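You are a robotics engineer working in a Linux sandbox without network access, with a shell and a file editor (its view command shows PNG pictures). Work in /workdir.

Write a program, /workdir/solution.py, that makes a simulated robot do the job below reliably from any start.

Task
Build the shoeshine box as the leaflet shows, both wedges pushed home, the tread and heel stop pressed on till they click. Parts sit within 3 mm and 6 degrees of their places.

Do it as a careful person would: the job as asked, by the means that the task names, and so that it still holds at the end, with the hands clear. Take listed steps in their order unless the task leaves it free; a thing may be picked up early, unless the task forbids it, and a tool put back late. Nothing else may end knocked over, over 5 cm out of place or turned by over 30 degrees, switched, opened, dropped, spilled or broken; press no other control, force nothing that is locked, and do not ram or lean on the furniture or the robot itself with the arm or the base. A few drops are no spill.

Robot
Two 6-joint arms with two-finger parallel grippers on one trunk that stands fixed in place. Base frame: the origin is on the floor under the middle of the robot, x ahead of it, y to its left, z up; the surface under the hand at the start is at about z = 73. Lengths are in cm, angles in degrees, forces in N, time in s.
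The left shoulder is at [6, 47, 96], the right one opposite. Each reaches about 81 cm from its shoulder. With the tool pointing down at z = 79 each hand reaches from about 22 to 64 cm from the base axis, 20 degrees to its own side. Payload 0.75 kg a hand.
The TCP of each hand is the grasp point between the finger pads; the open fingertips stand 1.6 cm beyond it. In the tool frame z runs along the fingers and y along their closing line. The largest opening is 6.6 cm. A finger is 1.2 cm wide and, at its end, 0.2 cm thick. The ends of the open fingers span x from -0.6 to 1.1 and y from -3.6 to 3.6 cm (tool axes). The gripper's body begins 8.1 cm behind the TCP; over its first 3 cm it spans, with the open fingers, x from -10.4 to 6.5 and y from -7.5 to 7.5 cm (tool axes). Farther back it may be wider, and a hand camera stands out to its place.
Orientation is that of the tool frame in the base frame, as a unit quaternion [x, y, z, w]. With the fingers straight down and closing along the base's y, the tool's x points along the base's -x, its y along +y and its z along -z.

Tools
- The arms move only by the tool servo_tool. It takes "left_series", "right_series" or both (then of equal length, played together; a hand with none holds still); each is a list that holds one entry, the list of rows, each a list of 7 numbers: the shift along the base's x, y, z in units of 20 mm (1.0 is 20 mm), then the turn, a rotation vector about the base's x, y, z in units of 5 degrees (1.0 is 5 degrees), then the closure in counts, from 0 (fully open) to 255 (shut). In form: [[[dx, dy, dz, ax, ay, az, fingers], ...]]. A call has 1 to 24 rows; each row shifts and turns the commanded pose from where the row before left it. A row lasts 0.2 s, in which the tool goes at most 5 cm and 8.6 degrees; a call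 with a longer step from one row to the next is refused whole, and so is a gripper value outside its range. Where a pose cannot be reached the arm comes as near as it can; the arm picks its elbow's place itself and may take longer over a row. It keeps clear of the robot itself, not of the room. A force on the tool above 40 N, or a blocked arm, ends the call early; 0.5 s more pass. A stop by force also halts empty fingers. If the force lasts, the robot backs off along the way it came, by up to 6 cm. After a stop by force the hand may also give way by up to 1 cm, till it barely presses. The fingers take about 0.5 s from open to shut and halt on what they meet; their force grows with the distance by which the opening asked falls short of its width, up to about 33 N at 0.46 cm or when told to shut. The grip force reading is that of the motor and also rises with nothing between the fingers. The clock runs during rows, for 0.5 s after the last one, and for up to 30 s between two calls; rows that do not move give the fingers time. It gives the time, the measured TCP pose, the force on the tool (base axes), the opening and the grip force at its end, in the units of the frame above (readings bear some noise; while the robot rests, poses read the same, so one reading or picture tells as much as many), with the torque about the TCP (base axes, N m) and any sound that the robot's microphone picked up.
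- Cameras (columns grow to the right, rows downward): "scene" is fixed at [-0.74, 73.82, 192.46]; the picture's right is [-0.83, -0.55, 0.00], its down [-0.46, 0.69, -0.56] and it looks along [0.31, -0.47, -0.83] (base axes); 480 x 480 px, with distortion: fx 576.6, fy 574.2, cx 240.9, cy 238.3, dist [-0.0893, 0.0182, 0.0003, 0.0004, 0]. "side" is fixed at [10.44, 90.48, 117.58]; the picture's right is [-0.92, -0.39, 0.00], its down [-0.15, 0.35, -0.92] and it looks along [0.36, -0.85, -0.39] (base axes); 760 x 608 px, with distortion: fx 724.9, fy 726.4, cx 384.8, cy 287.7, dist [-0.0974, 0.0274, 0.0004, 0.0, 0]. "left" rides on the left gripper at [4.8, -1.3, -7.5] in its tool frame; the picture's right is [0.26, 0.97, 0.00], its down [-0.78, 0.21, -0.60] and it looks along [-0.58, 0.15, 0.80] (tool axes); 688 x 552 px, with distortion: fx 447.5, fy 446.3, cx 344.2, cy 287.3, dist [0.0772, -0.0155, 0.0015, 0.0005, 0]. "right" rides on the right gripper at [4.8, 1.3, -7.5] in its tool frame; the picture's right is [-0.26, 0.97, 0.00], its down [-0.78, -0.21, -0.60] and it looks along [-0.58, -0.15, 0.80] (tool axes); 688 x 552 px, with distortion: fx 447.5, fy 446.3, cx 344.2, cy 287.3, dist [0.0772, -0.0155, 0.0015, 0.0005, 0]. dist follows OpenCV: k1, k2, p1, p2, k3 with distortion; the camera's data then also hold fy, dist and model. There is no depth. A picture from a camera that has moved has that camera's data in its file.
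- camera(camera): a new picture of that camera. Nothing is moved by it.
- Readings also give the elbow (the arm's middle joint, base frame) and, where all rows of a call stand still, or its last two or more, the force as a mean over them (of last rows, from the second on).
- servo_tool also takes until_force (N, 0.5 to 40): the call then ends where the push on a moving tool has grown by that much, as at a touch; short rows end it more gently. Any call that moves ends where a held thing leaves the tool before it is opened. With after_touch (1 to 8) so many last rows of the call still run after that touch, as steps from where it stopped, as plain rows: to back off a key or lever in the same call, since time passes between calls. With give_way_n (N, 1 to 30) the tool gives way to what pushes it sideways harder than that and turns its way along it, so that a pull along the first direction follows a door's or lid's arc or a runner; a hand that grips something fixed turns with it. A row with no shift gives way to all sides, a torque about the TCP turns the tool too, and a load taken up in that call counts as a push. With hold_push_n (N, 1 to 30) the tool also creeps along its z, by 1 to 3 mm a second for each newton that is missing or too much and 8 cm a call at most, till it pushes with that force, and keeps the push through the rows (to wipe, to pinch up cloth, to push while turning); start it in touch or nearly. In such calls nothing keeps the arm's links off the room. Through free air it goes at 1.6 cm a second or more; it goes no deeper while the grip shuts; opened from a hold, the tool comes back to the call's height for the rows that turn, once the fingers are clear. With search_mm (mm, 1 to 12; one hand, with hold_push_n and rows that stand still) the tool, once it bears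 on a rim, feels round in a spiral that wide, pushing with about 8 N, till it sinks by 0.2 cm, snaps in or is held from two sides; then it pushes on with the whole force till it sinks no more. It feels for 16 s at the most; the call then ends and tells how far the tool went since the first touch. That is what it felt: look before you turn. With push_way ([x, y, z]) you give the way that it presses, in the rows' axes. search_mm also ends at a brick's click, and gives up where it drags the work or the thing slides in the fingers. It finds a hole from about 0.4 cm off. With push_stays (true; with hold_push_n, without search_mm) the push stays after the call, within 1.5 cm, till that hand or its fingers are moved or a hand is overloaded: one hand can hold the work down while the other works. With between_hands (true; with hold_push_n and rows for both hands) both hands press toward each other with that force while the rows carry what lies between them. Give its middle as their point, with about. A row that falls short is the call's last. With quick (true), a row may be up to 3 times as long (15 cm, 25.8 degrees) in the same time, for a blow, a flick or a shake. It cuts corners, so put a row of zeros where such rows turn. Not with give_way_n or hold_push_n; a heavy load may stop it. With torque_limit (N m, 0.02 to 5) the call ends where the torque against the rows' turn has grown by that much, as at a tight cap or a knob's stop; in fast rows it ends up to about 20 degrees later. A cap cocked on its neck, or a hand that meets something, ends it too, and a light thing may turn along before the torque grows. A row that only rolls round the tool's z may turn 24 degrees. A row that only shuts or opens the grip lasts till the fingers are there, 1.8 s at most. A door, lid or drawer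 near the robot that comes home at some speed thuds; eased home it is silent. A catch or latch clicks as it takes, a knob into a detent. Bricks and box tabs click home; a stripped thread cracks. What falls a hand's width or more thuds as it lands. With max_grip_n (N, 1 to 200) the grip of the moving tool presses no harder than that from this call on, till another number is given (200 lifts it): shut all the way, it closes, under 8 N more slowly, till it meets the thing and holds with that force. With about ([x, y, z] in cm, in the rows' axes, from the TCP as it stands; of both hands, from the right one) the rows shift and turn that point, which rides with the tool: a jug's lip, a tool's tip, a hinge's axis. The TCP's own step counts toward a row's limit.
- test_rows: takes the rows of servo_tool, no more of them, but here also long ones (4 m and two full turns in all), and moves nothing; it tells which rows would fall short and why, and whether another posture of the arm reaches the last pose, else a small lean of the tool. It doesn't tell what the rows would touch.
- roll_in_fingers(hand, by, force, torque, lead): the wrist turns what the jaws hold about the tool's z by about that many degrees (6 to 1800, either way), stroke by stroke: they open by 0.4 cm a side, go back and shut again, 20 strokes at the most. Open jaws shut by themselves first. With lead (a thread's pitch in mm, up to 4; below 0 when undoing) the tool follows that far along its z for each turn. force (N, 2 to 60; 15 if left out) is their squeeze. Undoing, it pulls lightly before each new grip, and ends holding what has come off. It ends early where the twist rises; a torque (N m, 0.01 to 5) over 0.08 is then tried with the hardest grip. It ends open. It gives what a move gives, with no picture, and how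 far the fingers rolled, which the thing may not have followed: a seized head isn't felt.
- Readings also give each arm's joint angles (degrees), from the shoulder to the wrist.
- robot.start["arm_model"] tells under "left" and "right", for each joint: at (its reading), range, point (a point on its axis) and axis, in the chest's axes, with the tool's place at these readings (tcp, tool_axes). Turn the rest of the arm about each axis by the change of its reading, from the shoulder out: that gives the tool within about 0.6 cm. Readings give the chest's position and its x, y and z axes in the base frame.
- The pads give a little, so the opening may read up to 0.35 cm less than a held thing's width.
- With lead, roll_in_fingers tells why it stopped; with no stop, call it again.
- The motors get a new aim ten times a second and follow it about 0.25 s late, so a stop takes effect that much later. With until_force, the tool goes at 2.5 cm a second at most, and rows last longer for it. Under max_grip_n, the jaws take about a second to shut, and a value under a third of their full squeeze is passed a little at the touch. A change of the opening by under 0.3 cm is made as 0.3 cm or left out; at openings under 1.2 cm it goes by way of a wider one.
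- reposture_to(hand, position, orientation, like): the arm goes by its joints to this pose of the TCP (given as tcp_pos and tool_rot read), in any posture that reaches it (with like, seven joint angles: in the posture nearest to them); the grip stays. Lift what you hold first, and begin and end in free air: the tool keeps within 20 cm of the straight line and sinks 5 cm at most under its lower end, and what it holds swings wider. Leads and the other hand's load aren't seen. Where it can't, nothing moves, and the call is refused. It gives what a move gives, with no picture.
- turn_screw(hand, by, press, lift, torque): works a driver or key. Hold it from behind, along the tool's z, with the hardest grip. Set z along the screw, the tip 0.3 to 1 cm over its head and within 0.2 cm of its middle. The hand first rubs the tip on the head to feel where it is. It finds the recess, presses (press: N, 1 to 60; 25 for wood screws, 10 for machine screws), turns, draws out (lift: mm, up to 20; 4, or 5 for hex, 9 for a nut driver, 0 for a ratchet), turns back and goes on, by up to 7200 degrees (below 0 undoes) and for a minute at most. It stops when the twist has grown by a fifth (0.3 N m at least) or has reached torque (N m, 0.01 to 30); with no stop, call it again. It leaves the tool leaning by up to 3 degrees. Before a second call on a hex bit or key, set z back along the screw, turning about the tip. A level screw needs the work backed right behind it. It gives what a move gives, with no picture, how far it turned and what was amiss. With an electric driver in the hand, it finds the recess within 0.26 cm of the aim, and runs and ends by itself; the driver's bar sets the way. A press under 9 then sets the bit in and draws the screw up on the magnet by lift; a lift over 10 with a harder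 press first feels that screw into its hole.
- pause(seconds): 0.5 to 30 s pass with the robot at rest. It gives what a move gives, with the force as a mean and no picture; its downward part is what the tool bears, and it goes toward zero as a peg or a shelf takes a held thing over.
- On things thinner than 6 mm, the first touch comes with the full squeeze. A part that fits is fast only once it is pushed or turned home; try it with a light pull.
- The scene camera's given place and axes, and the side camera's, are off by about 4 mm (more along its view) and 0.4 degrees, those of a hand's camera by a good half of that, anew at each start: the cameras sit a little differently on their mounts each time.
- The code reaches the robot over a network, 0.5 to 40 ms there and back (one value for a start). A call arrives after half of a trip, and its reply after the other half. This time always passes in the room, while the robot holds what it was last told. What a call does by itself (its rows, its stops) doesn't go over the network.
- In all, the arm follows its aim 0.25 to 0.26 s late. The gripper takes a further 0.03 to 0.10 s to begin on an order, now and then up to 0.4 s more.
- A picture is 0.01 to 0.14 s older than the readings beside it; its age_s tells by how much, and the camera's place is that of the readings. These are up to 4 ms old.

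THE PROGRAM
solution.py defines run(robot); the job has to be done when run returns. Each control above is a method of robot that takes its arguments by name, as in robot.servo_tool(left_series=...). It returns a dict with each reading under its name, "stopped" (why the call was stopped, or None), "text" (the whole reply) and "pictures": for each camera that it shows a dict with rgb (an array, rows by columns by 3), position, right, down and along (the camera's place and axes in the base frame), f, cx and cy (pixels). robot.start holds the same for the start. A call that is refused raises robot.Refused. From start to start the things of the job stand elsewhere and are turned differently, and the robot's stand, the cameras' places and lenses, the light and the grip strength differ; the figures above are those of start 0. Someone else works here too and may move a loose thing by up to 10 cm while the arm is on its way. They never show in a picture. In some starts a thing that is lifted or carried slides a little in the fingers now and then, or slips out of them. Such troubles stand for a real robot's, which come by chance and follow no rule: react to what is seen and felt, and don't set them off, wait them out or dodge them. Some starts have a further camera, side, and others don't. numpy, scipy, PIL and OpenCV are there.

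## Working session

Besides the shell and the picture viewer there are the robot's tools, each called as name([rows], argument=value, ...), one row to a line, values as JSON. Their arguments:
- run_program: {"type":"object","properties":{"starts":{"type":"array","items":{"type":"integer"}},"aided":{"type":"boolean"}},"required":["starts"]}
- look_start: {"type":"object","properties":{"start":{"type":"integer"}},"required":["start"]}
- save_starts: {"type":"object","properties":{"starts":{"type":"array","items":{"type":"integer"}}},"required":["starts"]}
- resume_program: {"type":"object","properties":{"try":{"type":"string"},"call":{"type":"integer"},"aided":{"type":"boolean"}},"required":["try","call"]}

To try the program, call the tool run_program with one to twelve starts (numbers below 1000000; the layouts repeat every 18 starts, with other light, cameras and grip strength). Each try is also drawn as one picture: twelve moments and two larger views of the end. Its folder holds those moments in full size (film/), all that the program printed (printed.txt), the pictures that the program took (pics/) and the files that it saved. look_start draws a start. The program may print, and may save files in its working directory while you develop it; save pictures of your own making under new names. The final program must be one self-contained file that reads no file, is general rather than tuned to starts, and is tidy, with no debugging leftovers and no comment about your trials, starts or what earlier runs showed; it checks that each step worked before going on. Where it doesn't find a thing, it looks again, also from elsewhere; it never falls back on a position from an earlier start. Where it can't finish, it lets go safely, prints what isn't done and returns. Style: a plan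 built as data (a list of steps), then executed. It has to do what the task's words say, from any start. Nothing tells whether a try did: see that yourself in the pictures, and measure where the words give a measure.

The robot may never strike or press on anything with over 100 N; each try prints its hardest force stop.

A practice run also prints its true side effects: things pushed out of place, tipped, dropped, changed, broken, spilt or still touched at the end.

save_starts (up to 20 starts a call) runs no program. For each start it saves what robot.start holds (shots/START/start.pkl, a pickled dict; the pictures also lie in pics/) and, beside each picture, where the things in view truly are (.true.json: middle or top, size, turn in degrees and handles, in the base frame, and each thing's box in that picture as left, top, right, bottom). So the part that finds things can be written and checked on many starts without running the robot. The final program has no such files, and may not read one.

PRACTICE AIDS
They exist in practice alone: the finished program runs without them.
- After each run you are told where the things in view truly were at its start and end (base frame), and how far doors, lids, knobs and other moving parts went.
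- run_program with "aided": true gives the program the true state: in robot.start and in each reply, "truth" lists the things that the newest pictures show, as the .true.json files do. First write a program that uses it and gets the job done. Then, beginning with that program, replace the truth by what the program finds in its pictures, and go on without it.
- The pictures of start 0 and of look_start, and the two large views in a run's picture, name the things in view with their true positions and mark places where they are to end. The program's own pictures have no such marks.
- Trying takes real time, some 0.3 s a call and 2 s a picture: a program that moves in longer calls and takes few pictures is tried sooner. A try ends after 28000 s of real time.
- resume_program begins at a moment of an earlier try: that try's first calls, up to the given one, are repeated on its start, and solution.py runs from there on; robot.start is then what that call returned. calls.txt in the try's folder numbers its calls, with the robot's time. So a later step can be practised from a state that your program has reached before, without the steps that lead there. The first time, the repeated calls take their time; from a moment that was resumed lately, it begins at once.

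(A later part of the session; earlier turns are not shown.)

View /tmp/a.png

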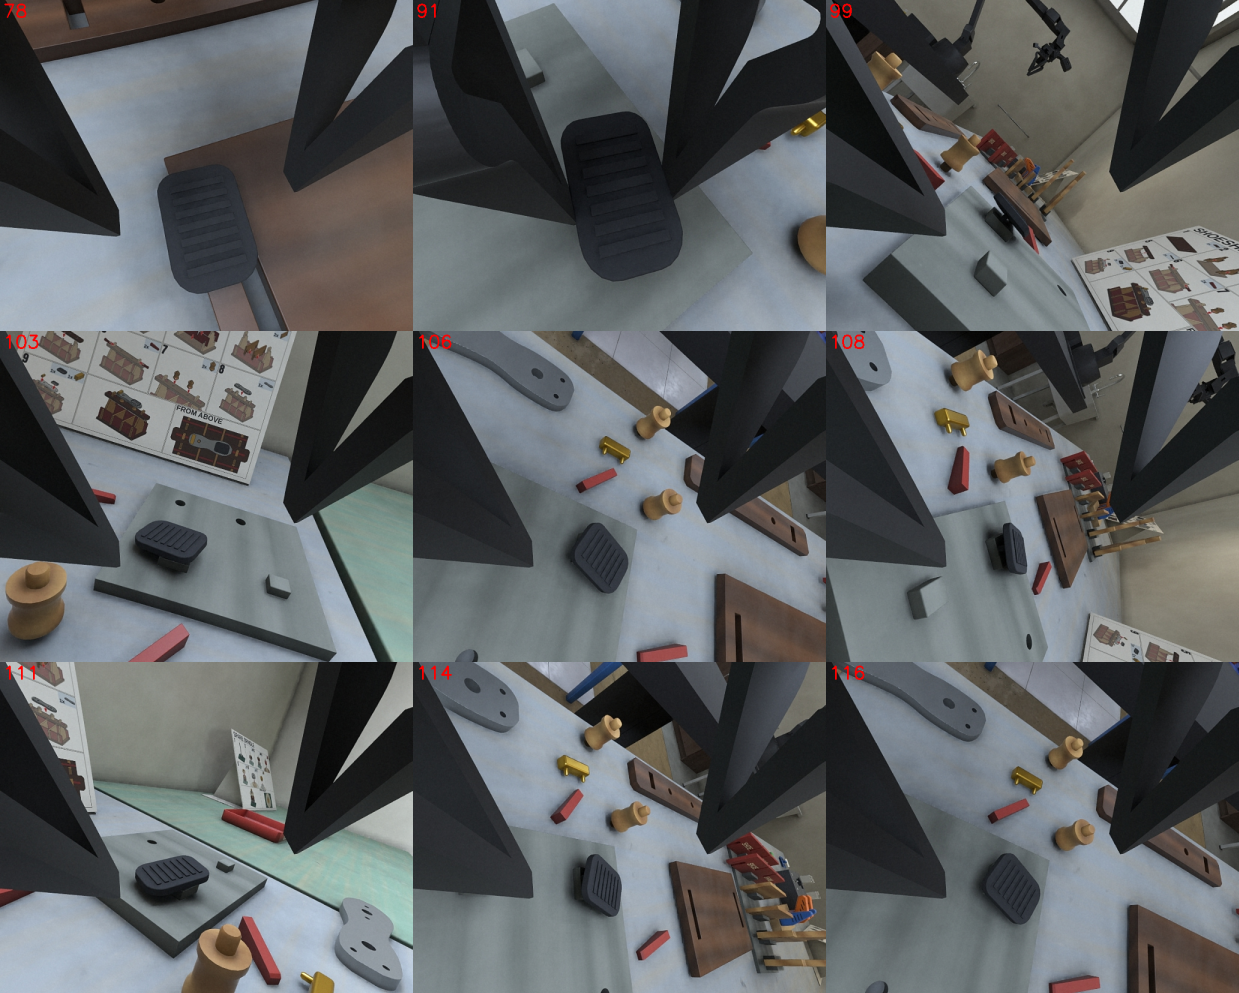

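```bash
cd /workdir; grep -H SLID runs/02[14]*/out.txt | sed 's/runs.//; s/.out.txt//; s/  */ /g' | cut -c1-120; bash dev/cut.sh 024_start43 985 1320 "  fit\|hint\|pushed" 150 | head -70
```

```text
021_start27: 399 SLID 0.25 0.86 [ 0.08 0.01 -1.35 -0.07 -0.33 0.32]
021_start28: 216 SLID 0.28 0.89 [-0.12 1.14 -0.32 4.91 0.53 -0.05]
021_start28:1153 SLID 0.25 0.78 [-0.03 -0.05 -0.67 -4.67 -2.79 0.2 ]
021_start30: 252 SLID 0.28 0.79 [-0.03 0.7 -0.28 2.99 0.04 -0.04]
021_start30:1369 SLID 0.43 0.6 [ 0.04 -0.02 0.17 3.37 -0.07 0.23]
021_start32: 599 SLID 0.49 0.65 [ 0.26 0.43 -0.22 1.77 -0.52 0.51]
024_start36:1450 SLID heel stop 0.52 0.69 [-0.05 -0.31 -0.06 -7.28 0.01 -0.31]
024_start39: 91 SLID tread 0.38 0.61 [-0.32 -0.83 -1.6 -2.32 1.07 0.35]
024_start39:1012 SLID bridge 0.42 0.97 [ 0.25 0.1 -0.59 0.82 -0.33 -0.06]
024_start39:1117 SLID bridge 0.46 0.97 [ 0.14 -0.07 -0.48 -0.42 -0.7 0.14]
024_start40: 437 SLID side board 0.53 0.86 [ 0.01 0.03 -0. 0.28 0.08 0.24]
024_start40: 530 SLID side board 0.14 0.68 [ 0.05 0.19 -0.15 5.69 -15.85 2.25]
024_start40: 597 SLID side board 0.45 0.69 [ 0.24 -0.24 1.96 1.66 15.21 1.75]
024_start44: 592 SLID divider 0.44 0.76 [ 0.03 -0.01 -0.69 0.79 -0.75 0.09]
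024_start44:1234 SLID footrest 0.31 0.6 [-0.01 0.16 -0.41 -0.45 -0.16 0.32]
 992 fit 4 | side board 11 2253 0.77 [0.04 -0.05 -0.03 -0.02 -0.14 0.05] | pillar 1 291 0.64 [0.02 -0.07 -0.02 -0.2 0.2 0.05]
 992 fit 4 | pillar 1 291 0.64 [0.01 0. 0.01 -0.11 -0.04 0.01]
 992 MISFIT pillar [0.06 -0.03 0.06] [-0.04 -0.16 -0.29] 0.64
 992 ==== checkpoint put in the footrest clock 2180.9 cpu 250
1003 direct inf stop inf False
1003 rake footrest right [1. 0.01 0. ] [3. 0.03 0. ]
1009 raked [-0.57 0.09 0.21 -0.21 0.75 0.6 ] [-7.7, -2.1, 7.2]
1019 grasp right footrest 7.48 4.0 [0.03 0.5 -0.87] [0.02 0.5 -0.87] [45.78 34.8 65.15 21.66 61.26 129.89]
1021 fit 1 | footrest 1 153 0.72 [0.01 0.01 0.04 -0.04 -0.01 -0.12]
1028 at grasp [-0.07 -0.03 -0.06 0.01 0.03 -0.14]
1029 closed 4.02 4.0 [-0.07 -0.03 -0.06 0.01 0.07 -0.3 ]
1039 fit 3 | side board 12 758 0.69 [-0.02 0.06 -0.01 0.01 -0.02 -0.11] | footrest 1 356 0.70 [0.09 0.02 -0.03 -0.19 -0.54 0.22]
1039 fit 3 | pillar 1 176 0.60 [0.02 -0.01 -0.02 -0.04 0.11 -0. ] | pillar 1 130 0.57 [-0.01 -0.04 -0. -0.01 0.03 0. ] | footrest 1 357 0.72 [0.01 0.0
1039 seen 2.91 [0.31 0.46 -0. 0.31 0.31 0. ]
1058 fit 9 | side board 12 2263 0.67 [0.01 -0.02 0.01 -0.03 0.08 0.02] | footrest 1 1003 0.75 [0.03 0.02 0.01 -0.08 -0.21 -0.04]
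1058 fit 9 | pillar 1 516 0.56 [-0.01 -0.01 -0.02 0.02 0.14 -0.02] | pillar 1 343 0.52 [-0.02 -0.02 -0.01 -0.05 0.08 0. ] | footrest 1 1003 0.79 [-0.0
1058 seen 1.6 [0.03 0.01 0.01 0.03 0.02 -0.01]
1058 mouth 1.6 [0.03 0.01 0.01 0.03 0.02 -0.01]
1059 pecked 0.44 [-0.06 0.01 -0.02 -0.06 0.01 0.02] [4.3, 4.6, -1.7]
1071 fit 4 | side board 12 1279 0.71 [-0. -0.02 0.01 0.06 0. 0.1 ] | footrest 1 412 0.72 [0.02 -0.1 -0.02 -0.4 -0.25 -0.03]
1071 fit 4 | footrest 1 403 0.74 [0.01 0.01 -0.02 -0. -0.03 -0.06]
1071 MISFIT footrest [-0.05 -0.08 -0.04 -0.05 -0.07 -0. ] [-0.19 0.21 -0.08] 0.72
1071 ==== checkpoint put in the tread clock 2341.7 cpu 260
1083 found tread [0.72 0.24] [43.32 -30.82 75.28] [-0.01 0.01 1. ]
1083 grasp right tread 4.88 4.4 [-0.01 0.61 -0.79] [0.03 0.61 -0.79] [48.3 42.12 53.01 25.77 59.46 131.82]
1085 fit 1 | tread 1 95 0.81 [0.06 -0.07 -0. -0.12 0.13 -0.05]
1092 at grasp [0.06 -0.03 0.01 0.03 -0.08 -0.32]
1093 closed 3.41 4.4 [0.08 -0.02 0.01 0.03 -0.23 -0.38]
1096 heard thud
put in the tread: the right arm stopped: stopped in row 18 (right hand): the held thing left the tool; the commanded pose is now the measured one
1096 ==== checkpoint put in the tread clock 2408.4 cpu 266
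1150 stock [('side board', 0.87, 486), ('side board', 0.69, 392), ('divider', 0.9, 304), ('divider', 0.92, 313), ('end board', 0.81, 336), ('end board
1150 found tread [0.07 0.61] [27.05 34.15 73.74] [0. 0. -1.]
1150 ==== checkpoint put in the tread clock 2514.8 cpu 293
1156 found tread [0.6 0.65] [43.22 29.29 73.91] [-0.05 -0.02 -1. ]
1162 found tread [0.2 0.26 0.09] [53.53 26.78 76.82] [-0. 0. 1.]
1170 found tread [0.31 0.35 0.16] [53.43 26.77 73.34] [-0. 0. 1.]
put in the tread: the tread is not where it was
1170 ==== checkpoint put in the tread clock 2596.4 cpu 333
1222 stock [('side board', 0.87, 470), ('side board', 0.69, 317), ('divider', 0.92, 298), ('divider', 0.93, 325), ('end board', 0.82, 329), ('end boar
1222 ==== checkpoint put in the tread clock 2723.1 cpu 339
1230 found tread [0.39 0.34 0.03] [43.14 29.53 73.95] [-0.01 -0.02 -1. ]
1242 found tread [0.39 0.29 0.23] [43.27 29.47 73.85] [-0.02 0. -1. ]
put in the tread: the tread is not where it was
1242 ==== checkpoint put in the tread clock 2792.1 cpu 377
1293 stock [('side board', 0.86, 455), ('side board', 0.68, 315), ('divider', 0.93, 301), ('divider', 0.93, 324), ('end board', 0.83, 328), ('end boar
1293 ==== checkpoint put in the tread clock 2914.2 cpu 384
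1301 found tread [0.39 0.51 0.34] [47.74 28.24 73.67] [0. 0. 1.]
1310 found tread [0.51 0.58] [42.12 29.82 73.73] [-0. 0. 1.]
1316 found tread [0.25 0.5 0.28] [25.77 34.24 74.03] [0.16 -0.11 0.98]
put in the tread: the tread is not where it was
1316 ==== checkpoint end clock 2998.6 cpu 425
rss 491 NOT DONE ['put in the tread', 'put in the heel stop', 'press on the tread and the heel stop']
```

```bash
cd /workdir; sed -n '1,215p' src/25*
```

```text
# ---------------------------------------------------------------- finding things anywhere on the table

CELL, MAP_CORNER, MAP_SIZE = 0.3, np.array([14.0, -70.0, TABLE - 0.15]), (230, 470, 90)
HUES = {"red": (-12, 17, 0.25, 9), "brown": (15, 43, 0.09, 0.55), "tan": (42, 67, 0.22, 0.85), "brass": (66, 95, 0.3, 9),
        "gaudy": (-190, 190, 0.45, 9)}
SHADES = {"black": (-2.2, -0.55), "bare": (-0.55, 9)}


def cells_of(points):
    return np.round((points[..., :2] - MAP_CORNER[:2]) / CELL).astype(np.int32)


def band(value, low, high, soft):
    return np.clip(np.minimum(value - low, high - value) / soft + 0.5, 0, 1)


def whites(views):
    """The colour that the grey table has in each camera."""
    grid = np.array(list(itertools.product(range(26, 58, 2), range(-38, 50, 2), [TABLE])))
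    seen = {side: np.vstack([sample(view.rgb, view.project(grid)[0])[view.shows(grid)] + 1.0
                             for view in views if view.side == side]) for side in SIDES}
    return {side: np.median(rgb / rgb[:, 1:2], 0) for side, rgb in seen.items()}


def coloured(view, colour, white):
    """How surely each pixel has a colour; for grey, the logarithm of its brightness."""
    rgb = np.log(cv2.GaussianBlur(view.rgb.astype(np.float32), (0, 0), 1) / white.astype(np.float32) + 5)
    warm, yellow = rgb[..., 0] - rgb[..., 1], rgb[..., 1] - rgb[..., 2]
    hue, saturation, light = np.degrees(np.arctan2(yellow, warm)), np.hypot(warm, yellow), rgb[..., 1]
    if colour == "grey":
        return light
    if colour in SHADES:
        return band(saturation, -1, 0.15, 0.05) * band(light - np.percentile(light[::4, ::4], 70), *SHADES[colour], 0.15)
    low, high, pale, deep = HUES[colour]
    sure = band(hue, low, high, 6) * band(saturation, pale, deep, pale / 2.5)
    return cv2.morphologyEx(sure, cv2.MORPH_CLOSE, np.ones((17, 17))) if colour == "brass" else sure


class Atlas:
    """What many views say of one colour, laid over each other at each height above the table."""

    def __init__(self, views, colour, white, known=()):
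        self.views, self.layers, self.levels = views, [], {}
        for view in views:
            rows, columns = view.rgb.shape[:2]
            downward = -view.pose[2, :3] @ np.linalg.inv(view.matrix)
            steep = downward[0] * np.arange(columns) + downward[1] * np.arange(rows)[:, None] + downward[2]
            weight = view.open_pixels * np.clip(steep - 0.2, 0, 0.5).astype(np.float32)
            for thing in known:
                if colour in (thing.kind.colour, "gaudy") and view.project(thing.skin)[1].any():
                    shade = cv2.convexHull(view.project(thing.skin)[0].astype(np.int32))
                    cv2.fillConvexPoly(weight, shade, 0)
                    cv2.polylines(weight, [shade], True, 0, 9)
            layer = np.dstack([coloured(view, colour, white[view.side]), weight]).astype(np.float32)
            self.layers.append(cv2.undistort(layer, view.matrix, view.dist))

    def from_above(self, height):
        """Each view's value and weight as they fall on a level plane."""
        plane = np.array([(CELL, 0, MAP_CORNER[0]), (0, CELL, MAP_CORNER[1]), (0, 0, height), (0, 0, 1)])
        for view, layer in zip(self.views, self.layers):
            warped = cv2.warpPerspective(layer, view.matrix @ inverse(view.pose)[:3] @ plane, MAP_SIZE[:2],
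                                         flags=cv2.INTER_LINEAR | cv2.WARP_INVERSE_MAP)
            yield warped[..., 0], warped[..., 1]

    def level(self, k):
        if k not in self.levels:
            total, weights = np.zeros((2, MAP_SIZE[1], MAP_SIZE[0]), np.float32)
            for value, weight in self.from_above(MAP_CORNER[2] + k * CELL):
                total, weights = total + value * weight, weights + weight
            self.levels[k] = total / (weights + 0.25)
        return self.levels[k]

    def at(self, points):
        cells = np.round((points - MAP_CORNER) / CELL).astype(int).clip(0, np.subtract(MAP_SIZE, 1))
        used = np.bincount(cells[..., 2].ravel()) > 0
        stack = np.stack([self.level(k) for k in np.flatnonzero(used)])
        return stack[(np.cumsum(used) - 1)[cells[..., 2]], cells[..., 1], cells[..., 0]]


def distinct(poses, scores, half, count):
    """The best of the poses in which a box with these half sizes lies in clearly different ways."""
    axes = poses[:, :3, :3]
    marks = np.c_[poses[:, :3, 3], ((axes * half) @ np.swapaxes(axes, 1, 2)).reshape(-1, 9)]
    scores, kept = scores.copy(), []
    while len(kept) < count and np.isfinite(scores.max()):
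        kept.append(scores.argmax())
        scores[np.abs(marks - marks[kept[-1]]).max(1) < 1.5] = -np.inf
    return kept


def hunt_by_colour(atlas, things, free, heights):
    """Motions that bring the things, as one body, onto their colour, each with its score.

    The body turns about the vertical; a free one may also rise and tilt.
    """
    random = np.random.default_rng(0)
    skin = np.vstack([thing.skin for thing in things])
    low, high = skin.min(0), skin.max(0)
    points = random.uniform(low - (1.3, 1.3, 0), high + (1.3, 1.3, 0), (6000, 3))
    depth = np.min([thing.distance(points) for thing in things], 0)
    middle = (low + high) / 2 * (1, 1, 0) + np.median(points[depth < 0, 2]) * Z
    inside, around = (points[m][:50] - middle for m in (depth < -0.15, (depth > 0.7) & (depth < 1.3)))
    size = np.linalg.norm(inside, axis=1).max()

    def scores(poses):
        return atlas.at(carry(poses, inside)).mean(-1) - 0.8 * atlas.at(carry(poses, around)).mean(-1)

    tries = []
    for height in np.minimum(middle[2] + np.array(heights), TABLE + 25):
        level = atlas.level(round((height - MAP_CORNER[2]) / CELL))
        cells = np.argwhere(level > 0.6 * min(level.max(), 0.6))[:, ::-1]
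        if len(cells):
            turns = turn(Z, random.uniform(0, 360, 8000))
            places = MAP_CORNER[:2] + CELL * random.choice(cells, 8000) - (turns @ random.choice(inside, 8000)[..., None])[:, :2, 0]
            tries.append(frame(turns, np.c_[places, np.full(8000, height)]))
    if not tries:
        return []
    poses = np.vstack(tries)
    poses = poses[distinct(poses, scores(poses), (high - low) / 2, 16)]
    for step in np.geomspace(0.8, 0.1, 10):
        twists = random.normal(0, step, (len(poses), 60, 6)) * (1, 1, 0.5 * free, 0.7 * free / size, 0.7 * free / size, 1 / size)
        twists[:, 0] = 0
        turns = Rotation.from_rotvec(twists[..., 3:].reshape(-1, 3)).as_matrix().reshape(len(poses), -1, 3, 3)
        near = frame(turns @ poses[:, None, :3, :3], poses[:, None, :3, 3] + twists[..., :3])
        sunk = np.maximum(TABLE - carry(near, inside)[..., 2].min(-1), 0)
        poses = near[np.arange(len(poses)), (scores(near) - sunk - 0.1 * (1 - near[..., 2, 2])).argmax(1)]
    found = scores(poses)
    return [(poses[k] @ frame(place=-middle), found[k]) for k in distinct(poses, found, (high - low) / 2, 6)]


def hunt_by_outline(atlas, thing, known, height):
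    """Motions that bring the top outline of a flat grey thing onto edges that all views agree on."""
    prism = thing.kind.prisms[0]
    total, weights = np.zeros(MAP_SIZE[1::-1] + (2,), np.float32), 0.25
    for value, weight in atlas.from_above(TABLE + height + prism.high):
        dx, dy = (cv2.Sobel(value, cv2.CV_32F, *order) / 8 for order in ((1, 0), (0, 1)))
        weight = cv2.erode(weight, np.ones((3, 3)))
        total += np.dstack([dx * dx - dy * dy, 2 * dx * dy]) * (weight / (dx * dx + dy * dy + 0.03 ** 2))[..., None]
        weights = weights + weight
    total = cv2.GaussianBlur(total / weights[..., None], (0, 0), 0.8)
    for other in known:
        if other.skin[:, 2].max() > TABLE + height + 0.6:
            shade = cv2.convexHull(cells_of(other.skin))
            cv2.polylines(cv2.fillConvexPoly(total, shade, (0, 0)), [shade], True, (0, 0), 3)
    rows = prism.edges()
    rows = rows[(rows[:, 2] == prism.high) & (np.abs(rows[:, 5]) < 0.5)]
    half, poses, scores = int(thing.kind.reach / CELL) + 2, [], []
    padded = cv2.copyMakeBorder(total, half, half, half, half, cv2.BORDER_CONSTANT)
    for yaw in np.arange(0, 360, 3):
        cells = np.round(carry(at(yaw=yaw), rows[:, :3])[:, :2] / CELL).astype(int) + half
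        double = 2 * (np.arctan2(rows[:, 7], rows[:, 6]) + np.radians(yaw))
        pattern = np.zeros((2 * half + 1, 2 * half + 1, 2), np.float32)
        np.add.at(pattern, (cells[:, 1], cells[:, 0]), np.c_[np.cos(double), np.sin(double)] * rows[:, 12:13])
        match = cv2.matchTemplate(padded, pattern, cv2.TM_CCORR) / rows[:, 12].sum()
        _, best, _, cell = cv2.minMaxLoc(match)
        poses.append(at(*(MAP_CORNER[:2] + CELL * np.array(cell)), TABLE + height, yaw))
        scores.append(best)
    poses, scores = np.array(poses), np.array(scores)
    return [(poses[k] @ inverse(thing.pose), 2 * scores[k]) for k in distinct(poses, scores, thing.kind.half, 4)]


def nearest_views(views, things, others, count=8):
    """The views that show the things largest."""
    points = np.vstack([thing.skin[::len(thing.kind.skin) // 12 + 1] for thing in things])
    sizes = np.array([view.shows(points, others).mean() / np.linalg.norm(view.eye - points.mean(0)) for view in views])
    return [views[k] for k in np.argsort(-sizes)[:count] if sizes[k] > 0]


def in_plain_view(views, thing, things):
    points, others = thing.skin[::len(thing.kind.skin) // 30 + 1], [other for other in things if other is not thing]
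    return sum(view.shows(points, others).mean() > 0.5 for view in views) > 1


def footing(thing, others):
    """How far a thing floats over the table and the other things; below zero, how far it sinks into them."""
    skin = thing.skin
    return min([skin[:, 2].min() - TABLE] + [other.distance(skin).min() for other in others])


def tried(views, things, known, lift, tilt, free):
    """Fits a guess to the edges in the views, and says how believable it is then."""
    shaped = [thing for thing in things if thing.kind.colour]
    views, before = [copy.copy(view) for view in nearest_views(views, shaped, known)], shaped[0].pose
    if len(views) < 2:
        return 0.0
    swing = min(25 / shaped[0].kind.reach, 8)
    for scale in (1, 0.4):
        group = Group(shaped, lying(0.3, swing, lift, tilt * swing) * scale)
        fit(views, [group], known + things, 12, view_spread=0.7, most=70)
    for thing in things[len(shaped):]:
        thing.pose = shaped[0].pose @ inverse(before) @ thing.pose
    shown = np.mean([len(nearest_views(views, [thing], known)) > 1 for thing in shaped])
    return group.support * shown - (0.5 * max(abs(footing(things[0], known)) - 0.15, 0) if free else 0)


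def guesses(views, body, motion, middle, known, free):
    """Poses worth a try for a body that was roughly found, each with how free it is to rise and to tilt."""
    level = at(*carry(motion, middle)[:2], yaw=heading(motion)) @ at(*-middle[:2])
    for flip in (frame(), at(*middle[:2], yaw=180) @ at(*-middle[:2])):
        yield level @ flip, 0.15, 0.05
        if free:
            lowest = max(carry(motion, middle)[2] - middle[2] - 2, 0)
            lift = next((z for z in np.arange(lowest, 30, 0.1) if abs(footing(
                Thing(body[0].kind, at(z=z) @ level @ flip @ body[0].pose), known)) < 0.06), 0)
            if lift > 0.4:
                yield at(z=lift) @ level @ flip, 0.15, 0.05
            yield motion @ flip, 0.25, 1.0
    if free and body[0].kind.reach > 5:
        things = moved(body, motion)
        wide = spread(things[0].pose, (0.8, 0.8, 0.8), (14, 4, 4))
        for better in scan(nearest_views(views, things, known, 5), Group(things, wide), known + things, 2):
            yield better @ motion, 0.25, 1.0
```

```bash
cd /workdir; sed -n '215,275p' src/25*; sed -n '/^def outline/,$p' src/20* | sed -n '1,175p'
```

```text
def moved(things, motion):
    return [replace(thing, pose=motion @ thing.pose) for thing in things]


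def racked(thing, known):
    return thing.pose[2, 2] > 0.98 and abs(thing.skin[:, 2].min() - TABLE - 0.8) < 0.4 and any(
        other.kind is RACK and other.distance(thing.skin).min() < 0.3 for other in known)


def near_hint(views, hint, known, free):
    """Looks for a body where it was last seen, and round about. Returns how believable the best try is, and that."""
    kind, best = hint[0].kind, moved(hint, frame())
    belief = tried(views, best, known, 0.1, 0.3 if free else 0.05, free)
    note("   hint", kind.name, belief, best[0].middle - hint[0].middle)
    if belief < 0.62 and kind.reach > 4:
        in_slot = racked(hint[0], known)
        wide = spread(hint[0].pose, (9, 0.2, 0.1), (3, 0.5, 1)) if in_slot else lying(3.2, 14)
        for motion in scan(nearest_views(views, hint, known, 5), Group(hint, wide), known + hint):
            things = moved(hint, motion)
            belief, best = max((belief, best), (tried(views, things, known, 0.1, 0.3 if free else 0.05, free), things),
                               key=lambda pair: pair[0])
        note("   scan", kind.name, in_slot, belief, best[0].middle - hint[0].middle)
    return belief, best


def anywhere(views, atlas, bodies, known, free, heights):
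    """Looks for any of the bodies all over the table. Returns how believable the best try is, and that."""
    kind, most, best, options = bodies[0][0].kind, 0.0, None, []
    middles = [np.mean([thing.middle for thing in body if thing.kind.colour == kind.colour], 0) for body in bodies]
    for rank, body in enumerate(bodies):
        alike = [thing for thing in body if thing.kind.colour == kind.colour]
        found = (sum((hunt_by_outline(atlas, body[0], known, height) for height in heights), [])
                 if kind.colour == "grey" else hunt_by_colour(atlas, alike, free, heights))
        options += [(score, carry(motion, middles[rank]), rank, motion) for motion, score in found if score > 0.15]
    options.sort(key=lambda option: -option[0])
    for tries in range(6):
        if not options or (tries and most > 0.64):
            break
        top, place = options[0][:2]
        here = {option[2]: option[3] for option in options[::-1]
                if np.linalg.norm((option[1] - place)[:2]) < 1.5 and option[0] > 0.7 * top}
        options = [option for option in options if np.linalg.norm((option[1] - place)[:2]) >= 1.5]
        for rank in sorted(here):
            for motion, lift, tilt in guesses(views, bodies[rank], here[rank], middles[rank], known, free):
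                things = moved(bodies[rank], motion)
                belief = tried(views, things, known, lift, tilt, free) - 0.03 * (rank > 0) - 0.03 * tilt
                if belief > most:
                    most, best = belief, things
                if most > 0.85:
                    return most, best
    return most, best


def lying_ways(kind, rolls=None):
    return [[Thing(kind, kind.resting(turn(X, roll)))] for roll in rolls or kind.rolls]


def find(views, white, bodies, known, free=False, hint=None, wrong=()):
    """Finds one of the bodies (lists of things, the likeliest first) and returns it where it is, or None.
def outline(view, thing, things, most):
    """Points of the thing's edges that the view shows, their directions, and their weights."""
    if thing in view.drift:
        then = Thing(thing.kind, view.drift[thing] @ thing.pose)
        thing, things = then, [then if other is thing else other for other in things]
    rows = thing.kind.edges
    eye = carry(inverse(thing.pose), view.eye)
    sight = unit(eye - rows[:, :3])
    facing = np.stack([(rows[:, k:k + 3] * sight).sum(1) for k in (6, 9)])
    rim = (facing[0] > 0) != (facing[1] > 0)
    kept = rim | ((rows[:, 14] > 0) & (facing.min(0) > 0.1))
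    rows, sight, rim = rows[kept], sight[kept], rim[kept]
    outward, across = unit(rows[:, 6:9] + rows[:, 9:12]), np.cross(rows[:, 3:6], sight)
    across_unit = unit(across) * np.sign((across * outward).sum(1, keepdims=True))
    points = carry(thing.pose, rows[:, :3] + across_unit * rows[:, 13:14])
    pixels = rows[:, 12] * np.linalg.norm(across, axis=1) * view.matrix[0, 0] / np.linalg.norm(points - view.eye, axis=1)
    probes = points + 0.04 * outward @ thing.pose[:3, :3].T
    shown = np.flatnonzero(view.shows(probes, things) & (probes[:, 2] > TABLE - 0.1))
    stride = len(shown) // most + 1
    shown = shown[::stride]
    weight = np.minimum(pixels[shown] * stride / 4, 1) * np.where(rim[shown], 1, 0.5)
    return points[shown], rows[shown, 3:6] @ thing.pose[:3, :3].T, weight


def edge_peaks(image, pixels, normals, width):
    """Offsets along each normal of the strongest edges that run across it, and their strengths from 0 to 1."""
    steps = np.arange(-width - 1, width + 1.1, 0.5)
    tangents = normals[:, ::-1] * (1, -1)
    line = pixels[:, None] + steps[:, None] * normals[:, None]
    left, middle, right = (sample(image, line + k * tangents[:, None]) for k in (-1.2, 0, 1.2))
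    profile = (left + middle + right) / 3
    across = ((profile[:, 2:] - profile[:, :-2]) ** 2).sum(-1)
    along = ((left - right)[:, 1:-1] ** 2).sum(-1) / 2.4 ** 2
    slope = np.sqrt(across)
    before, here, after = slope[:, :-2], slope[:, 1:-1], slope[:, 2:]
    clean = np.maximum(across - 5 * along - 3, 0)[:, 1:-1] ** 0.5
    strength = np.where((here > before) & (here >= after), clean / (clean + 5), 0)
    offset = steps[2:-2] + 0.25 * (after - before) / np.maximum(2 * here - before - after, 1e-6)
    order = np.argsort(-strength, 1)[:, :PEAKS]
    strength = np.take_along_axis(strength, order, 1)
    return np.where(strength > 0, np.take_along_axis(offset, order, 1), 99), strength


class Evidence:
    """For edge points of the groups in all views: where edges lie near them, and how the unknowns move them."""

    def __init__(self, views, groups, things, view_spreads, width, most):
        columns = 6 * (len(groups) + len(views))
        parts = []
        for v, view in enumerate(views):
            found = [(g, *outline(view, thing, things, most)) for g, group in enumerate(groups) for thing in group.things]
            owner = np.concatenate([np.full(len(f[1]), f[0]) for f in found])
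            points, ways, weight = (np.concatenate([f[k] for f in found]) for k in (1, 2, 3))
            if len(points) == 0:
                continue
            pixels = view.project(points)[0]
            flow = np.stack([view.project(points + 0.01 * axis)[0] - pixels for axis in (X, Y, Z)], -1) * 100
            normals = unit(np.einsum("nij,nj->ni", flow, ways))[:, ::-1] * (1, -1)
            pull = np.einsum("ni,nij->nj", normals, flow)
            pivots = np.array([group.pivot for group in groups])[owner]
            of_group, of_view = (np.c_[pull, np.radians(np.cross(points - p, pull))] for p in (pivots, view.eye))
            of_group = np.einsum("ni,nij->nj", of_group, np.array([group.spread for group in groups])[owner])
            image = cv2.GaussianBlur(view.rgb.astype(np.float32), (0, 0), 0.6)
            parts.append((owner, np.full(len(owner), len(groups) + v), of_group, -of_view @ view_spreads[v], weight,
                          *edge_peaks(image, pixels, normals, width)))
        if not parts:
            parts = [(np.zeros(0, int),) * 2 + (np.zeros((0, 6)),) * 2 + (np.zeros(0),) + (np.zeros((0, PEAKS)),) * 2]
        self.group, self.view, self.of_group, self.of_view, self.weight, self.offset, self.strength = (
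            np.concatenate(column) for column in zip(*parts))
        self.columns = columns

    def moved(self, x):
        return (self.of_group * x[self.group]).sum(1) + (self.of_view * x[self.view]).sum(1)

    def match(self, moved, blur, rows=slice(None)):
        """For each point, the miss to the edge that suits it best, and how well that one suits."""
        miss = self.offset[rows] - moved[..., None]
        suits = self.strength[rows] / (1 + (miss / blur) ** 2) ** 2
        best = suits.argmax(-1)[..., None]
        return np.take_along_axis(miss, best, -1)[..., 0], np.take_along_axis(suits, best, -1)[..., 0]

    def search(self, x, block, blur, random):
        """Tries many values for the six unknowns of one group or view, polishes the best and keeps the winner."""
        rows = np.flatnonzero((self.group == block) | (self.view == block))
        rows = rows[::len(rows) // 400 + 1]
        if len(rows) < 8:
            return
        lever = np.where(self.group[rows, None] == block, self.of_group[rows], self.of_view[rows]).astype(np.float32)
        rest, weight = self.moved(x)[rows] - lever @ x[block], self.weight[rows]
        loose = np.linalg.norm(lever, axis=0) > 0.7 * np.sqrt(len(rows))
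        if not loose.any():
            return

        def scores(tries, width):
            return self.match(rest + tries @ lever.T, width, rows)[1] @ weight - 0.01 * weight.sum() * (tries ** 2).sum(1)

        tries = np.vstack([x[block], np.where(loose, random.normal(0, 1.1, (60 * loose.sum() ** 2, 6)), x[block])])
        tries = np.vstack([tries[:1], tries[np.argsort(-scores(tries, 2 * blur))[:12]]])
        for width in blur * np.array([2, 2, 1.5, 1.5, 1, 1]):
            miss, suits = self.match(rest + tries @ lever.T, width, rows)
            weighted = (suits * weight / width ** 2)[..., None] * lever
            normal = np.swapaxes(weighted, 1, 2) @ lever + np.eye(6)
            tries = tries + np.linalg.solve(normal, (np.einsum("tni,tn->ti", weighted, miss) - tries)[..., None])[..., 0]
        x[block] = tries[scores(tries, blur).argmax()]

    def normal_equations(self, x, blur):
        miss, suits = self.match(self.moved(x), blur)
        weight = suits * self.weight / blur ** 2 / 2
        normal, right = np.zeros((self.columns, self.columns)), np.zeros(self.columns)
        pair = self.group * self.columns + self.view
        for key in np.unique(pair):
            rows = pair == key
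            index = np.r_[6 * (key // self.columns) + np.arange(6), 6 * (key % self.columns) + np.arange(6)]
            lever = np.c_[self.of_group[rows], self.of_view[rows]]
            normal[np.ix_(index, index)] += (lever.T * weight[rows]) @ lever
            right[index] += (lever.T * weight[rows]) @ miss[rows]
        return normal, right


def fit(views, groups, things, width=12, view_spread=1.0, calibration=None, most=200):
    """Moves the groups, and a little the cameras, till the things' edges lie on edges in the pictures.

    With a calibration, that one is refined as well.
    """
    random, count = np.random.default_rng(0), len(groups)
    view_spreads = [np.diag(VIEW_SPREAD * s) for s in np.broadcast_to(view_spread, len(views))]
    for group in groups:
        if group.pivot is None:
            group.pivot = np.mean([thing.middle for thing in group.things], 0)
    prior = np.eye(6 * (count + len(views)))
    if calibration:
        levers = np.vstack([np.zeros((6 * count, 2 * len(FAULTS)))]
                           + [np.linalg.solve(scale, view.levers() / 2) for view, scale in zip(views, view_spreads)])
        prior = np.linalg.inv(prior + levers @ levers.T)
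    total = np.zeros((count + len(views), 6))
    for reach, blurs in ((width, (2.5, 2, 1.5, 1.2, 1)), (4, (1.2, 1, 0.8, 0.8, 0.8))):
        evidence = Evidence(views, groups, things, view_spreads, reach, most)
        x = np.zeros_like(total)
        for block in [*range(len(x)), *range(count)] if reach > 4 else ():
            evidence.search(x, block, 1.2, random)
        for blur in blurs:
            normal, right = evidence.normal_equations(x, blur)
            x += np.linalg.solve(normal + prior, right - prior @ (total + x).ravel()).reshape(-1, 6)
        total += x
        for group, step in zip(groups, x):
            twist = group.spread @ step
            motion = nudged(frame(place=group.pivot), twist) @ frame(place=-group.pivot)
            group.pivot = group.pivot + twist[:3]
            for thing in group.things:
                thing.pose = motion @ thing.pose
        for view, scale, step in zip(views, view_spreads, x[count:]):
            view.pose = nudged(view.pose, scale @ step)
    miss, suits = evidence.match(evidence.moved(x), 1.5)
    for g, group in enumerate(groups):
        weight = evidence.weight * (evidence.group == g)
        group.seen = weight.sum()
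        group.support = weight @ np.minimum(suits * 1.5, 1) / max(group.seen, 1)
    if calibration:
        faults = np.concatenate([linkage.fault for linkage in calibration.values()])
        calibration.update(linkages(faults + levers.T @ prior @ total.ravel() / 2))


def grain(image):
    """For each pixel, the direction of the edge through it as a vector of twice its angle, short for a faint edge."""
    dx, dy = (cv2.Sobel(image, cv2.CV_32F, *order) / 8 for order in ((1, 0), (0, 1)))
    xx, yy, xy = (dx * dx).sum(-1), (dy * dy).sum(-1), (dx * dy).sum(-1)
    return np.dstack([yy - xx, -2 * xy]) / (xx + yy + 9)[..., None]


def scan(views, group, things, count=3):
    """The few best motions, of many within the group's spread, for bringing its outline onto edges."""
    random, shown = np.random.default_rng(0), []
    pivot = np.mean([thing.middle for thing in group.things], 0) if group.pivot is None else group.pivot
    for view in views:
        lines = zip(*(outline(view, thing, things, 70 // len(group.things)) for thing in group.things))
```

```bash
cd /workdir; cat > /tmp/t.py <<'E'
exec(open('/workdir/dev/lab.py').read())
run='024_start43'
track(run,'tread',0,1400,tol=.15)
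L=logof(run)
for i in range(1092,1098):
    n,kw,r=L[i]; print(i,n,r.get('right_opening'),r.get('right_finger_force'),r.get('right_tcp_pos'),r.get('right_wrist_force'),r.get('clock'),len(kw.get('right_series',[[]])[0]))
shop=ck(run,1096)
V=views(run,shop.rig.calibration,1084,1150)
P=np.array([47.4,-10.1,82.5])
ims=[label(cv2.rotate(V[1085].rgb[...,::-1].copy(),cv2.ROTATE_180),'1085')]
for k,v in V.items():
    if v.shows(P[None])[0] and k>1096: ims.append(label(cv2.rotate(v.rgb[...,::-1].copy(),cv2.ROTATE_180),str(k)))
print(len(ims))
sheet(ims[:9],3,0.6)
E
python /tmp/t.py
```

```text
8 rubber tread [37.3, 1.4, 74.6] 36.0 29
128 rubber tread [42.7, -31.8, 78.6] -90.0 1
136 rubber tread [42.6, -31.6, 75.4] -90.0 0
1101 rubber tread [47.4, -10.1, 82.5] -89.0 25
1092 servo_tool 6.01 0.0 [42.72, -31.8, 77.15] [-2.5, -1.1, -1.1] 2398.5 5
1093 servo_tool 3.41 30.9 [42.75, -31.79, 77.15] [-3.0, -0.1, 0.5] 2399.7 2
1094 servo_tool 3.41 30.6 [42.77, -31.79, 78.05] [-2.6, 0.6, -2.2] 2401.6 6
1095 servo_tool 3.41 31.0 [42.72, -31.84, 81.4] [2.4, -0.2, -4.5] 2403.9 8
1096 servo_tool 0.0 25.9 [46.25, -8.35, 99.19] [-4.0, -2.9, -1.9] 2408.4 24
1097 servo_tool 0.0 26.1 [33.59, -46.65, 109.89] [9.8, 0.2, 4.1] 2413.8 24
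6
```

View /tmp/a.png

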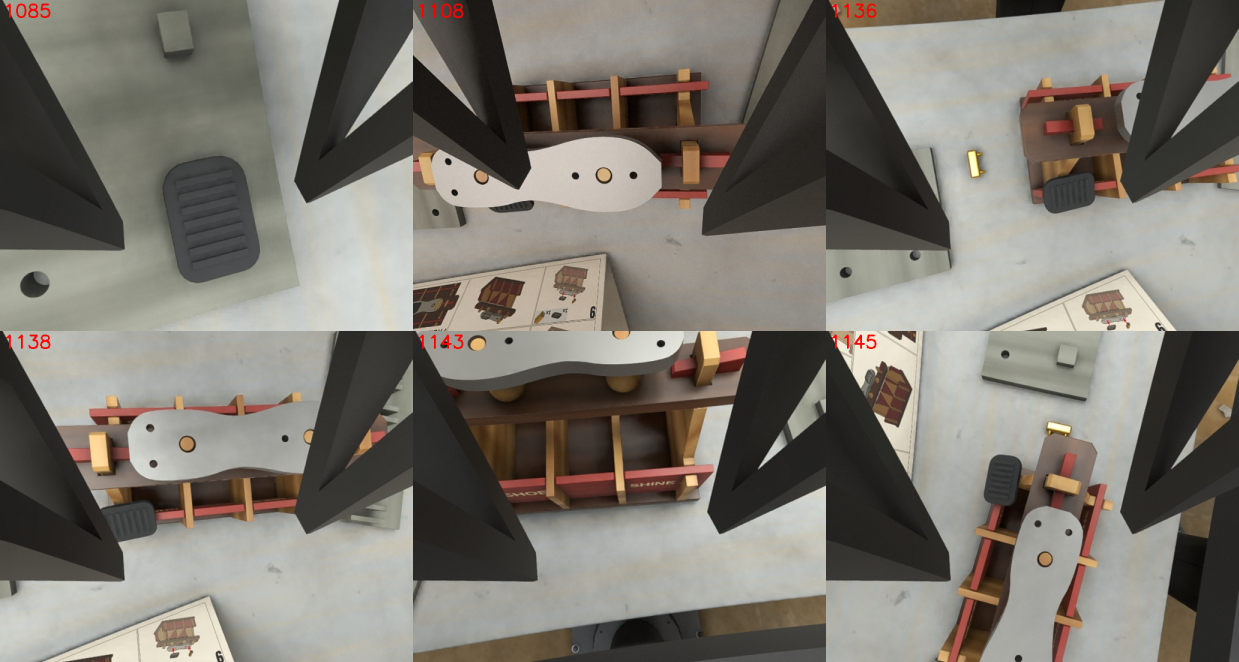

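```bash
cd /workdir; sed -n '273,300p' src/25*; bash dev/cut.sh 024_start44 100 190 "  fit\|hint\|pushed" 150 | head -20;  bash dev/cut.sh 024_start44 600 700 "  fit\|hint\|pushed\|found" 150 | head -30; grep -A8 "^put in the bridge: " runs/024_start44/out.txt | grep -v "\^\^\|~~" | cut -c1-150
```

```text
def find(views, white, bodies, known, free=False, hint=None, wrong=()):
    """Finds one of the bodies (lists of things, the likeliest first) and returns it where it is, or None.

    A hint is the body where it was last seen. A free body may lie on others, or lean on them.
    Things that were wrongly taken for it are passed over.
    """
    kind = bodies[0][0].kind
    doubtful, sure = (0.45, 0.8) if kind.reach < 4 else (0.52, 0.62)
    tries = [near_hint(views, hint, known, free)] if hint else []
    if hint and tries[0][0] > sure:
        return tries[0][1]
    atlas = Atlas(views, kind.colour, white, [*known, *wrong] if kind.colour != "grey" else ())
    tries = [(belief + 0.07, things) for belief, things in tries]
    tries.append(anywhere(views, atlas, bodies, known, free, [0, 1.4] if free else [0]))
    if free and max(belief for belief, _ in tries) < doubtful + 0.1:
        tops = np.unique([round(thing.skin[:, 2].max() - TABLE) for thing in known if thing.kind.reach > 5])
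        leaning = lying_ways(kind, (30, 60, 120, 150)) if kind.reach > 5 and kind.colour != "grey" else []
        for ways, heights in ((leaning, [0]), (bodies, tops[(tops > 2) & (tops < 23)])):
            if len(ways) and len(heights) and max(belief for belief, _ in tries) < sure:
                belief, things = anywhere(views, atlas, ways, known, free, heights)
                tries.append((belief - 0.04, things))
    belief, best = max(tries, key=lambda pair: pair[0])
    note("   found", kind.name, np.array([t[0] for t in tries]), best and best[0].middle, best and best[0].pose[2, :3])
    return best if belief > doubtful else None


def table_plan(things, usable=None):
 103 site 21.43 [41.3 -3. ] 96.0 from [58.47 6.69] 168.61 to 96.0 False
 103 drag left 9.1 13 [-0.25 -0.21 -0.94 45.82 9.24 75.36]
 108 fit 1 | floor 1 103 0.81 [-0.02 0.01 0.04 0.01 0.01 0.13]
 115 at grasp [-0. -0.04 0.14 0.06 0.07 0.16]
 116 closed 1.98 1.84 [0.01 -0.06 0.15 0.05 -0.22 -0.39]
lay the floor ready: the left arm stopped: stopped in row 6 (left hand): the held thing left the tool; the commanded pose is now the measured one
 122 ==== checkpoint lay the floor ready clock 325.7 cpu 115
 176 scan floor False 0.31 [-3.67 -1.44 -0.09]
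 176 found floor [0.38 0.84] [49. 0.6 73.79] [0. -0. 1.]
 176 found pillar [0.77 0.69] [50.76 -27.58 75.86] [-0. -0. 1.]
 176 found pillar [0.65 0.53] [57.15 -44.83 76.09] [0. 0. 1.]
 176 found heel stop [0.67 0.63] [43.52 -47.67 74.94] [0. 0.98 0.21]
 176 ==== checkpoint lay the floor ready clock 433.2 cpu 160
 185 site 10.05 [41.3 -2. ] 91.0 from [48.94 0.63] 122.86 to 91.0 False
 185 drag right 1.87 13 [0.22 0.14 -0.97 54.36 -11.44 75.41]
 188 fit 1 | floor 1 105 0.82 [0.03 -0.05 -0. 0.01 0. 0.07]
 607 fit 9 | side board 6 2917 0.71 [0.02 0.02 -0. 0.04 0.01 0.03] | divider 1 874 0.71 [0.02 0.04 -0.03 0.26 0.09 0.02]
 607 fit 9 | side board 1 445 0.77 [0.02 -0. 0.01 0.02 -0.07 0.11] | side board 1 556 0.78 [0.01 -0. -0. -0.03 -0.08 -0.07] | divider 1 875 0.71 [0. -
 607 seen 3.85 [0.06 0.03 -0.01 0.06 0.03 0.01]
 608 mouth 3.83 [0.03 -0. -0. 0.03 -0.02 0. ]
 609 pecked 2.94 [-0.06 -0. -0. -0.06 0.02 0. ] [6.2, -9.9, -0.4]
 624 fit 4 | side board 6 1547 0.69 [0.01 -0.01 0.02 -0.08 0.04 -0. ] | divider 1 332 0.92 [0.04 0.12 -0.15 0.93 -0.18 0.05]
 624 fit 4 | divider 1 332 0.93 [-0. 0.01 0.01 0.05 0.03 -0. ]
 624 MISFIT divider [-0.04 -0.13 -0.03 -0.04 -0.12 -0.02] [-1.17 0.01 -0.07] 0.92
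 624 ==== checkpoint put in the bridge clock 1442.4 cpu 209
 635 grasp right bridge 2.8 5.5 [0. 0.13 -0.99] [-0. 0.13 -0.99] [48.89 41.34 57.31 6.79 75.3 -37.97]
 638 fit 1 | bridge 1 94 0.94 [-0. -0. 0.01 0.03 0.01 -0.03]
put in the bridge: the right arm stopped: stopped in row 5 (right hand): the force on the tool passed its limit at 40 N (the readings are from after t
 647 ==== checkpoint put in the bridge clock 1497.2 cpu 211
put in the bridge: the right arm stopped: stopped in row 5 (right hand): the force on the tool passed its limit at 40 N (the readings are from after t
 647 Traceback (most recent call last):
  File "solution.py", line 1902, in reach_for
    rig.settle(arm, goal, within=(0.15, 0.15, 0.1), step=0.4, tries=2)
  File "solution.py", line 1314, in settle
    self.slide(arm, goal, step)
  File "solution.py", line 1308, in slide
```

```bash
cd /workdir; bash dev/cut.sh 024_start36 1030 1062 "  fit\|hint\|pushed" 150 | head -20; grep -A9 "^put in the footrest: " runs/024_start36/out.txt | grep  "line" | cut -c1-150; bash dev/cut.sh 024_start42 455 476 "  fit\|hint\|pushed\|found" 150 | head -30; grep -A9 "^put in the bridge: " runs/024_start42/out.txt | grep  "line" | cut -c1-150; bash dev/cut.sh 024_start37 1110 1190 "  fit\|pushed\|stock" 150 | grep "heel"; bash dev/cut.sh 024_start41 340 372 "  fit\|pushed\|stock" 150
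```

```text
1040 fit 9 | side board 11 3992 0.72 [-0.07 0.01 -0.01 0.01 0.16 -0.02] | pillar 1 789 0.57 [-0.02 -0.02 -0.04 -0.01 0.02 -0.02]
1040 fit 9 | bridge 1 863 0.83 [0.01 -0. -0.03 -0.04 -0.53 0.06] | pillar 1 789 0.57 [-0. 0.01 0. 0. 0.03 -0. ]
1040 seen 1.84 [0.03 -0.01 0. ]
1040 mouth 1.84 [0.03 -0.01 0. ]
1041 pecked 0.72 [0.12 -0.01 0. ] [2.0, 3.3, 1.3]
1051 fit 4 | side board 11 1738 0.71 [0. 0.01 0.02 0.06 0.12 0.09] | pillar 1 327 0.60 [-0.03 -0.16 -0.19 -0.41 0.09 0.01]
1051 fit 4 | pillar 1 327 0.60 [-0. 0.01 0.01 -0.01 0.07 0. ]
1051 MISFIT pillar [0.05 -0.05 0.01] [-0.13 -0.05 0.01] 0.6
1051 ==== checkpoint put in the footrest clock 2358.3 cpu 274
1060 direct inf stop inf False
1060 rake footrest right [1. 0.02 -0. ] [4.5 0.08 -0. ]
put in the footrest: the right arm stopped: right hand out of reach, approached as far as the arm can
  File "solution.py", line 2112, in rake
  File "solution.py", line 1314, in settle
  File "solution.py", line 1308, in slide
    self.follow(arm, self.line(arm, goal, step), dwell=2)
 459 fit 9 | side board 6 3413 0.76 [-0. -0.02 -0. -0.04 0.04 -0.07] | divider 1 884 0.85 [-0.01 0.03 -0.06 0.37 0.14 -0.09]
 459 fit 9 | side board 1 624 0.76 [-0.01 0. -0.02 0.04 0.07 0.03] | side board 1 497 0.85 [-0.01 0.04 -0.02 0.03 0.06 0.02] | divider 1 891 0.87 [0. 
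 459 seen 3.8 [0.02 0.02 0.01 0.02 0.03 -0.01]
 459 mouth 3.8 [0.02 0.02 0.01 0.02 0.03 -0.01]
 460 pecked 3.04 [0.07 -0.15 -0.01 0.07 -0.09 0.01] [0.7, -1.7, -1.1]
 474 fit 4 | side board 6 1452 0.80 [0.02 -0.01 -0.01 -0. -0.07 -0.04] | divider 1 356 0.92 [-0.02 -0.01 -0.07 -0.12 0.26 0.19]
 474 fit 4 | divider 1 352 0.93 [0.01 0.01 -0.01 0.01 -0.01 0.01]
 474 MISFIT divider [-0.04 -0.02 -0.02 -0.04 -0.05 -0.04] [0.01 -0.08 0.15] 0.92
 474 ==== checkpoint put in the bridge clock 1017.1 cpu 119
put in the bridge: the left arm stopped: left hand out of reach, approached as far as the arm can
  File "solution.py", line 1836, in inspect
  File "solution.py", line 1819, in look
  File "solution.py", line 1676, in go
1115 fit 1 | heel stop 1 72 0.73 [0.16 0. -0.1 -0.23 -4.92 -0.15]
1130 hint heel stop 0.62 [0.03 0.01 0.02]
1130 found heel stop [0.69 0.67] [36.45 -24.98 73.66] [-0. 1. -0.01]
1130 grasp right heel stop 4.84 4.0 [-0.5 -0.01 -0.86] [-0.07 0.86 -0.5 ] [31.19 24.76 94.59 71.89 53.52 -109.99]
1132 fit 1 | heel stop 1 89 0.00 [0. 0. -0. -0. 0. -0.]
put in the heel stop: the heel stop is not where it was
1132 ==== checkpoint put in the heel stop clock 2461.1 cpu 225
1183 hint heel stop 0.01 [-0.02 0. -0. ]
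1183 found heel stop [0.08 0.81] [36.97 -33.43 73.71] [0. 1. -0.]
1183 ==== checkpoint put in the heel stop clock 2563.6 cpu 238
1190 hint heel stop 0.63 [0.02 0.03 -0.07]
1190 found heel stop [0.7 0.61] [36.98 -33.41 73.64] [-0. 1. -0.06]
1190 grasp right heel stop 5.28 4.0 [-0.43 0. -0.9 ] [-0.07 0.92 -0.38] [29.74 26.46 97.49 82.73 56.63 -120.48]
 343 at grasp [-0. -0.05 0.02 -0.02 -0.08 -0.12]
 344 closed 5.43 5.5 [0.02 -0.06 0.02 0.06 -0.18 -0.05]
 348 fit 1 | bridge 1 73 0.91 [-0.02 0.02 -0.01 -0. 0.01 0.16]
 359 hint bridge 0.94 [-0.15 -0.06 -0.09]
 359 site 6.81 [41.69 -0.13] 90.87 from [41.69 -0.13] 90.87 to 90.87 True
 359 move aside bridge [29.17 34.19 73.61]
 367 hint bridge 0.88 [-0. -0.02 0.03]
 367 direct inf stop 3.62 [29.33 34.25 73. ]
 367 grasp left bridge 2.32 5.5 [0. 0.26 -0.97] [0. 0.26 -0.97] [40.15 22.62 131.92 -22.04 34.16 -36.97]
 369 fit 1 | bridge 1 143 0.07 [-0.03 0.03 -0.02 0.01 -0. -0.03]
lay the floor ready: the bridge is not where it was
 369 ==== checkpoint lay the floor ready clock 902.9 cpu 131
```

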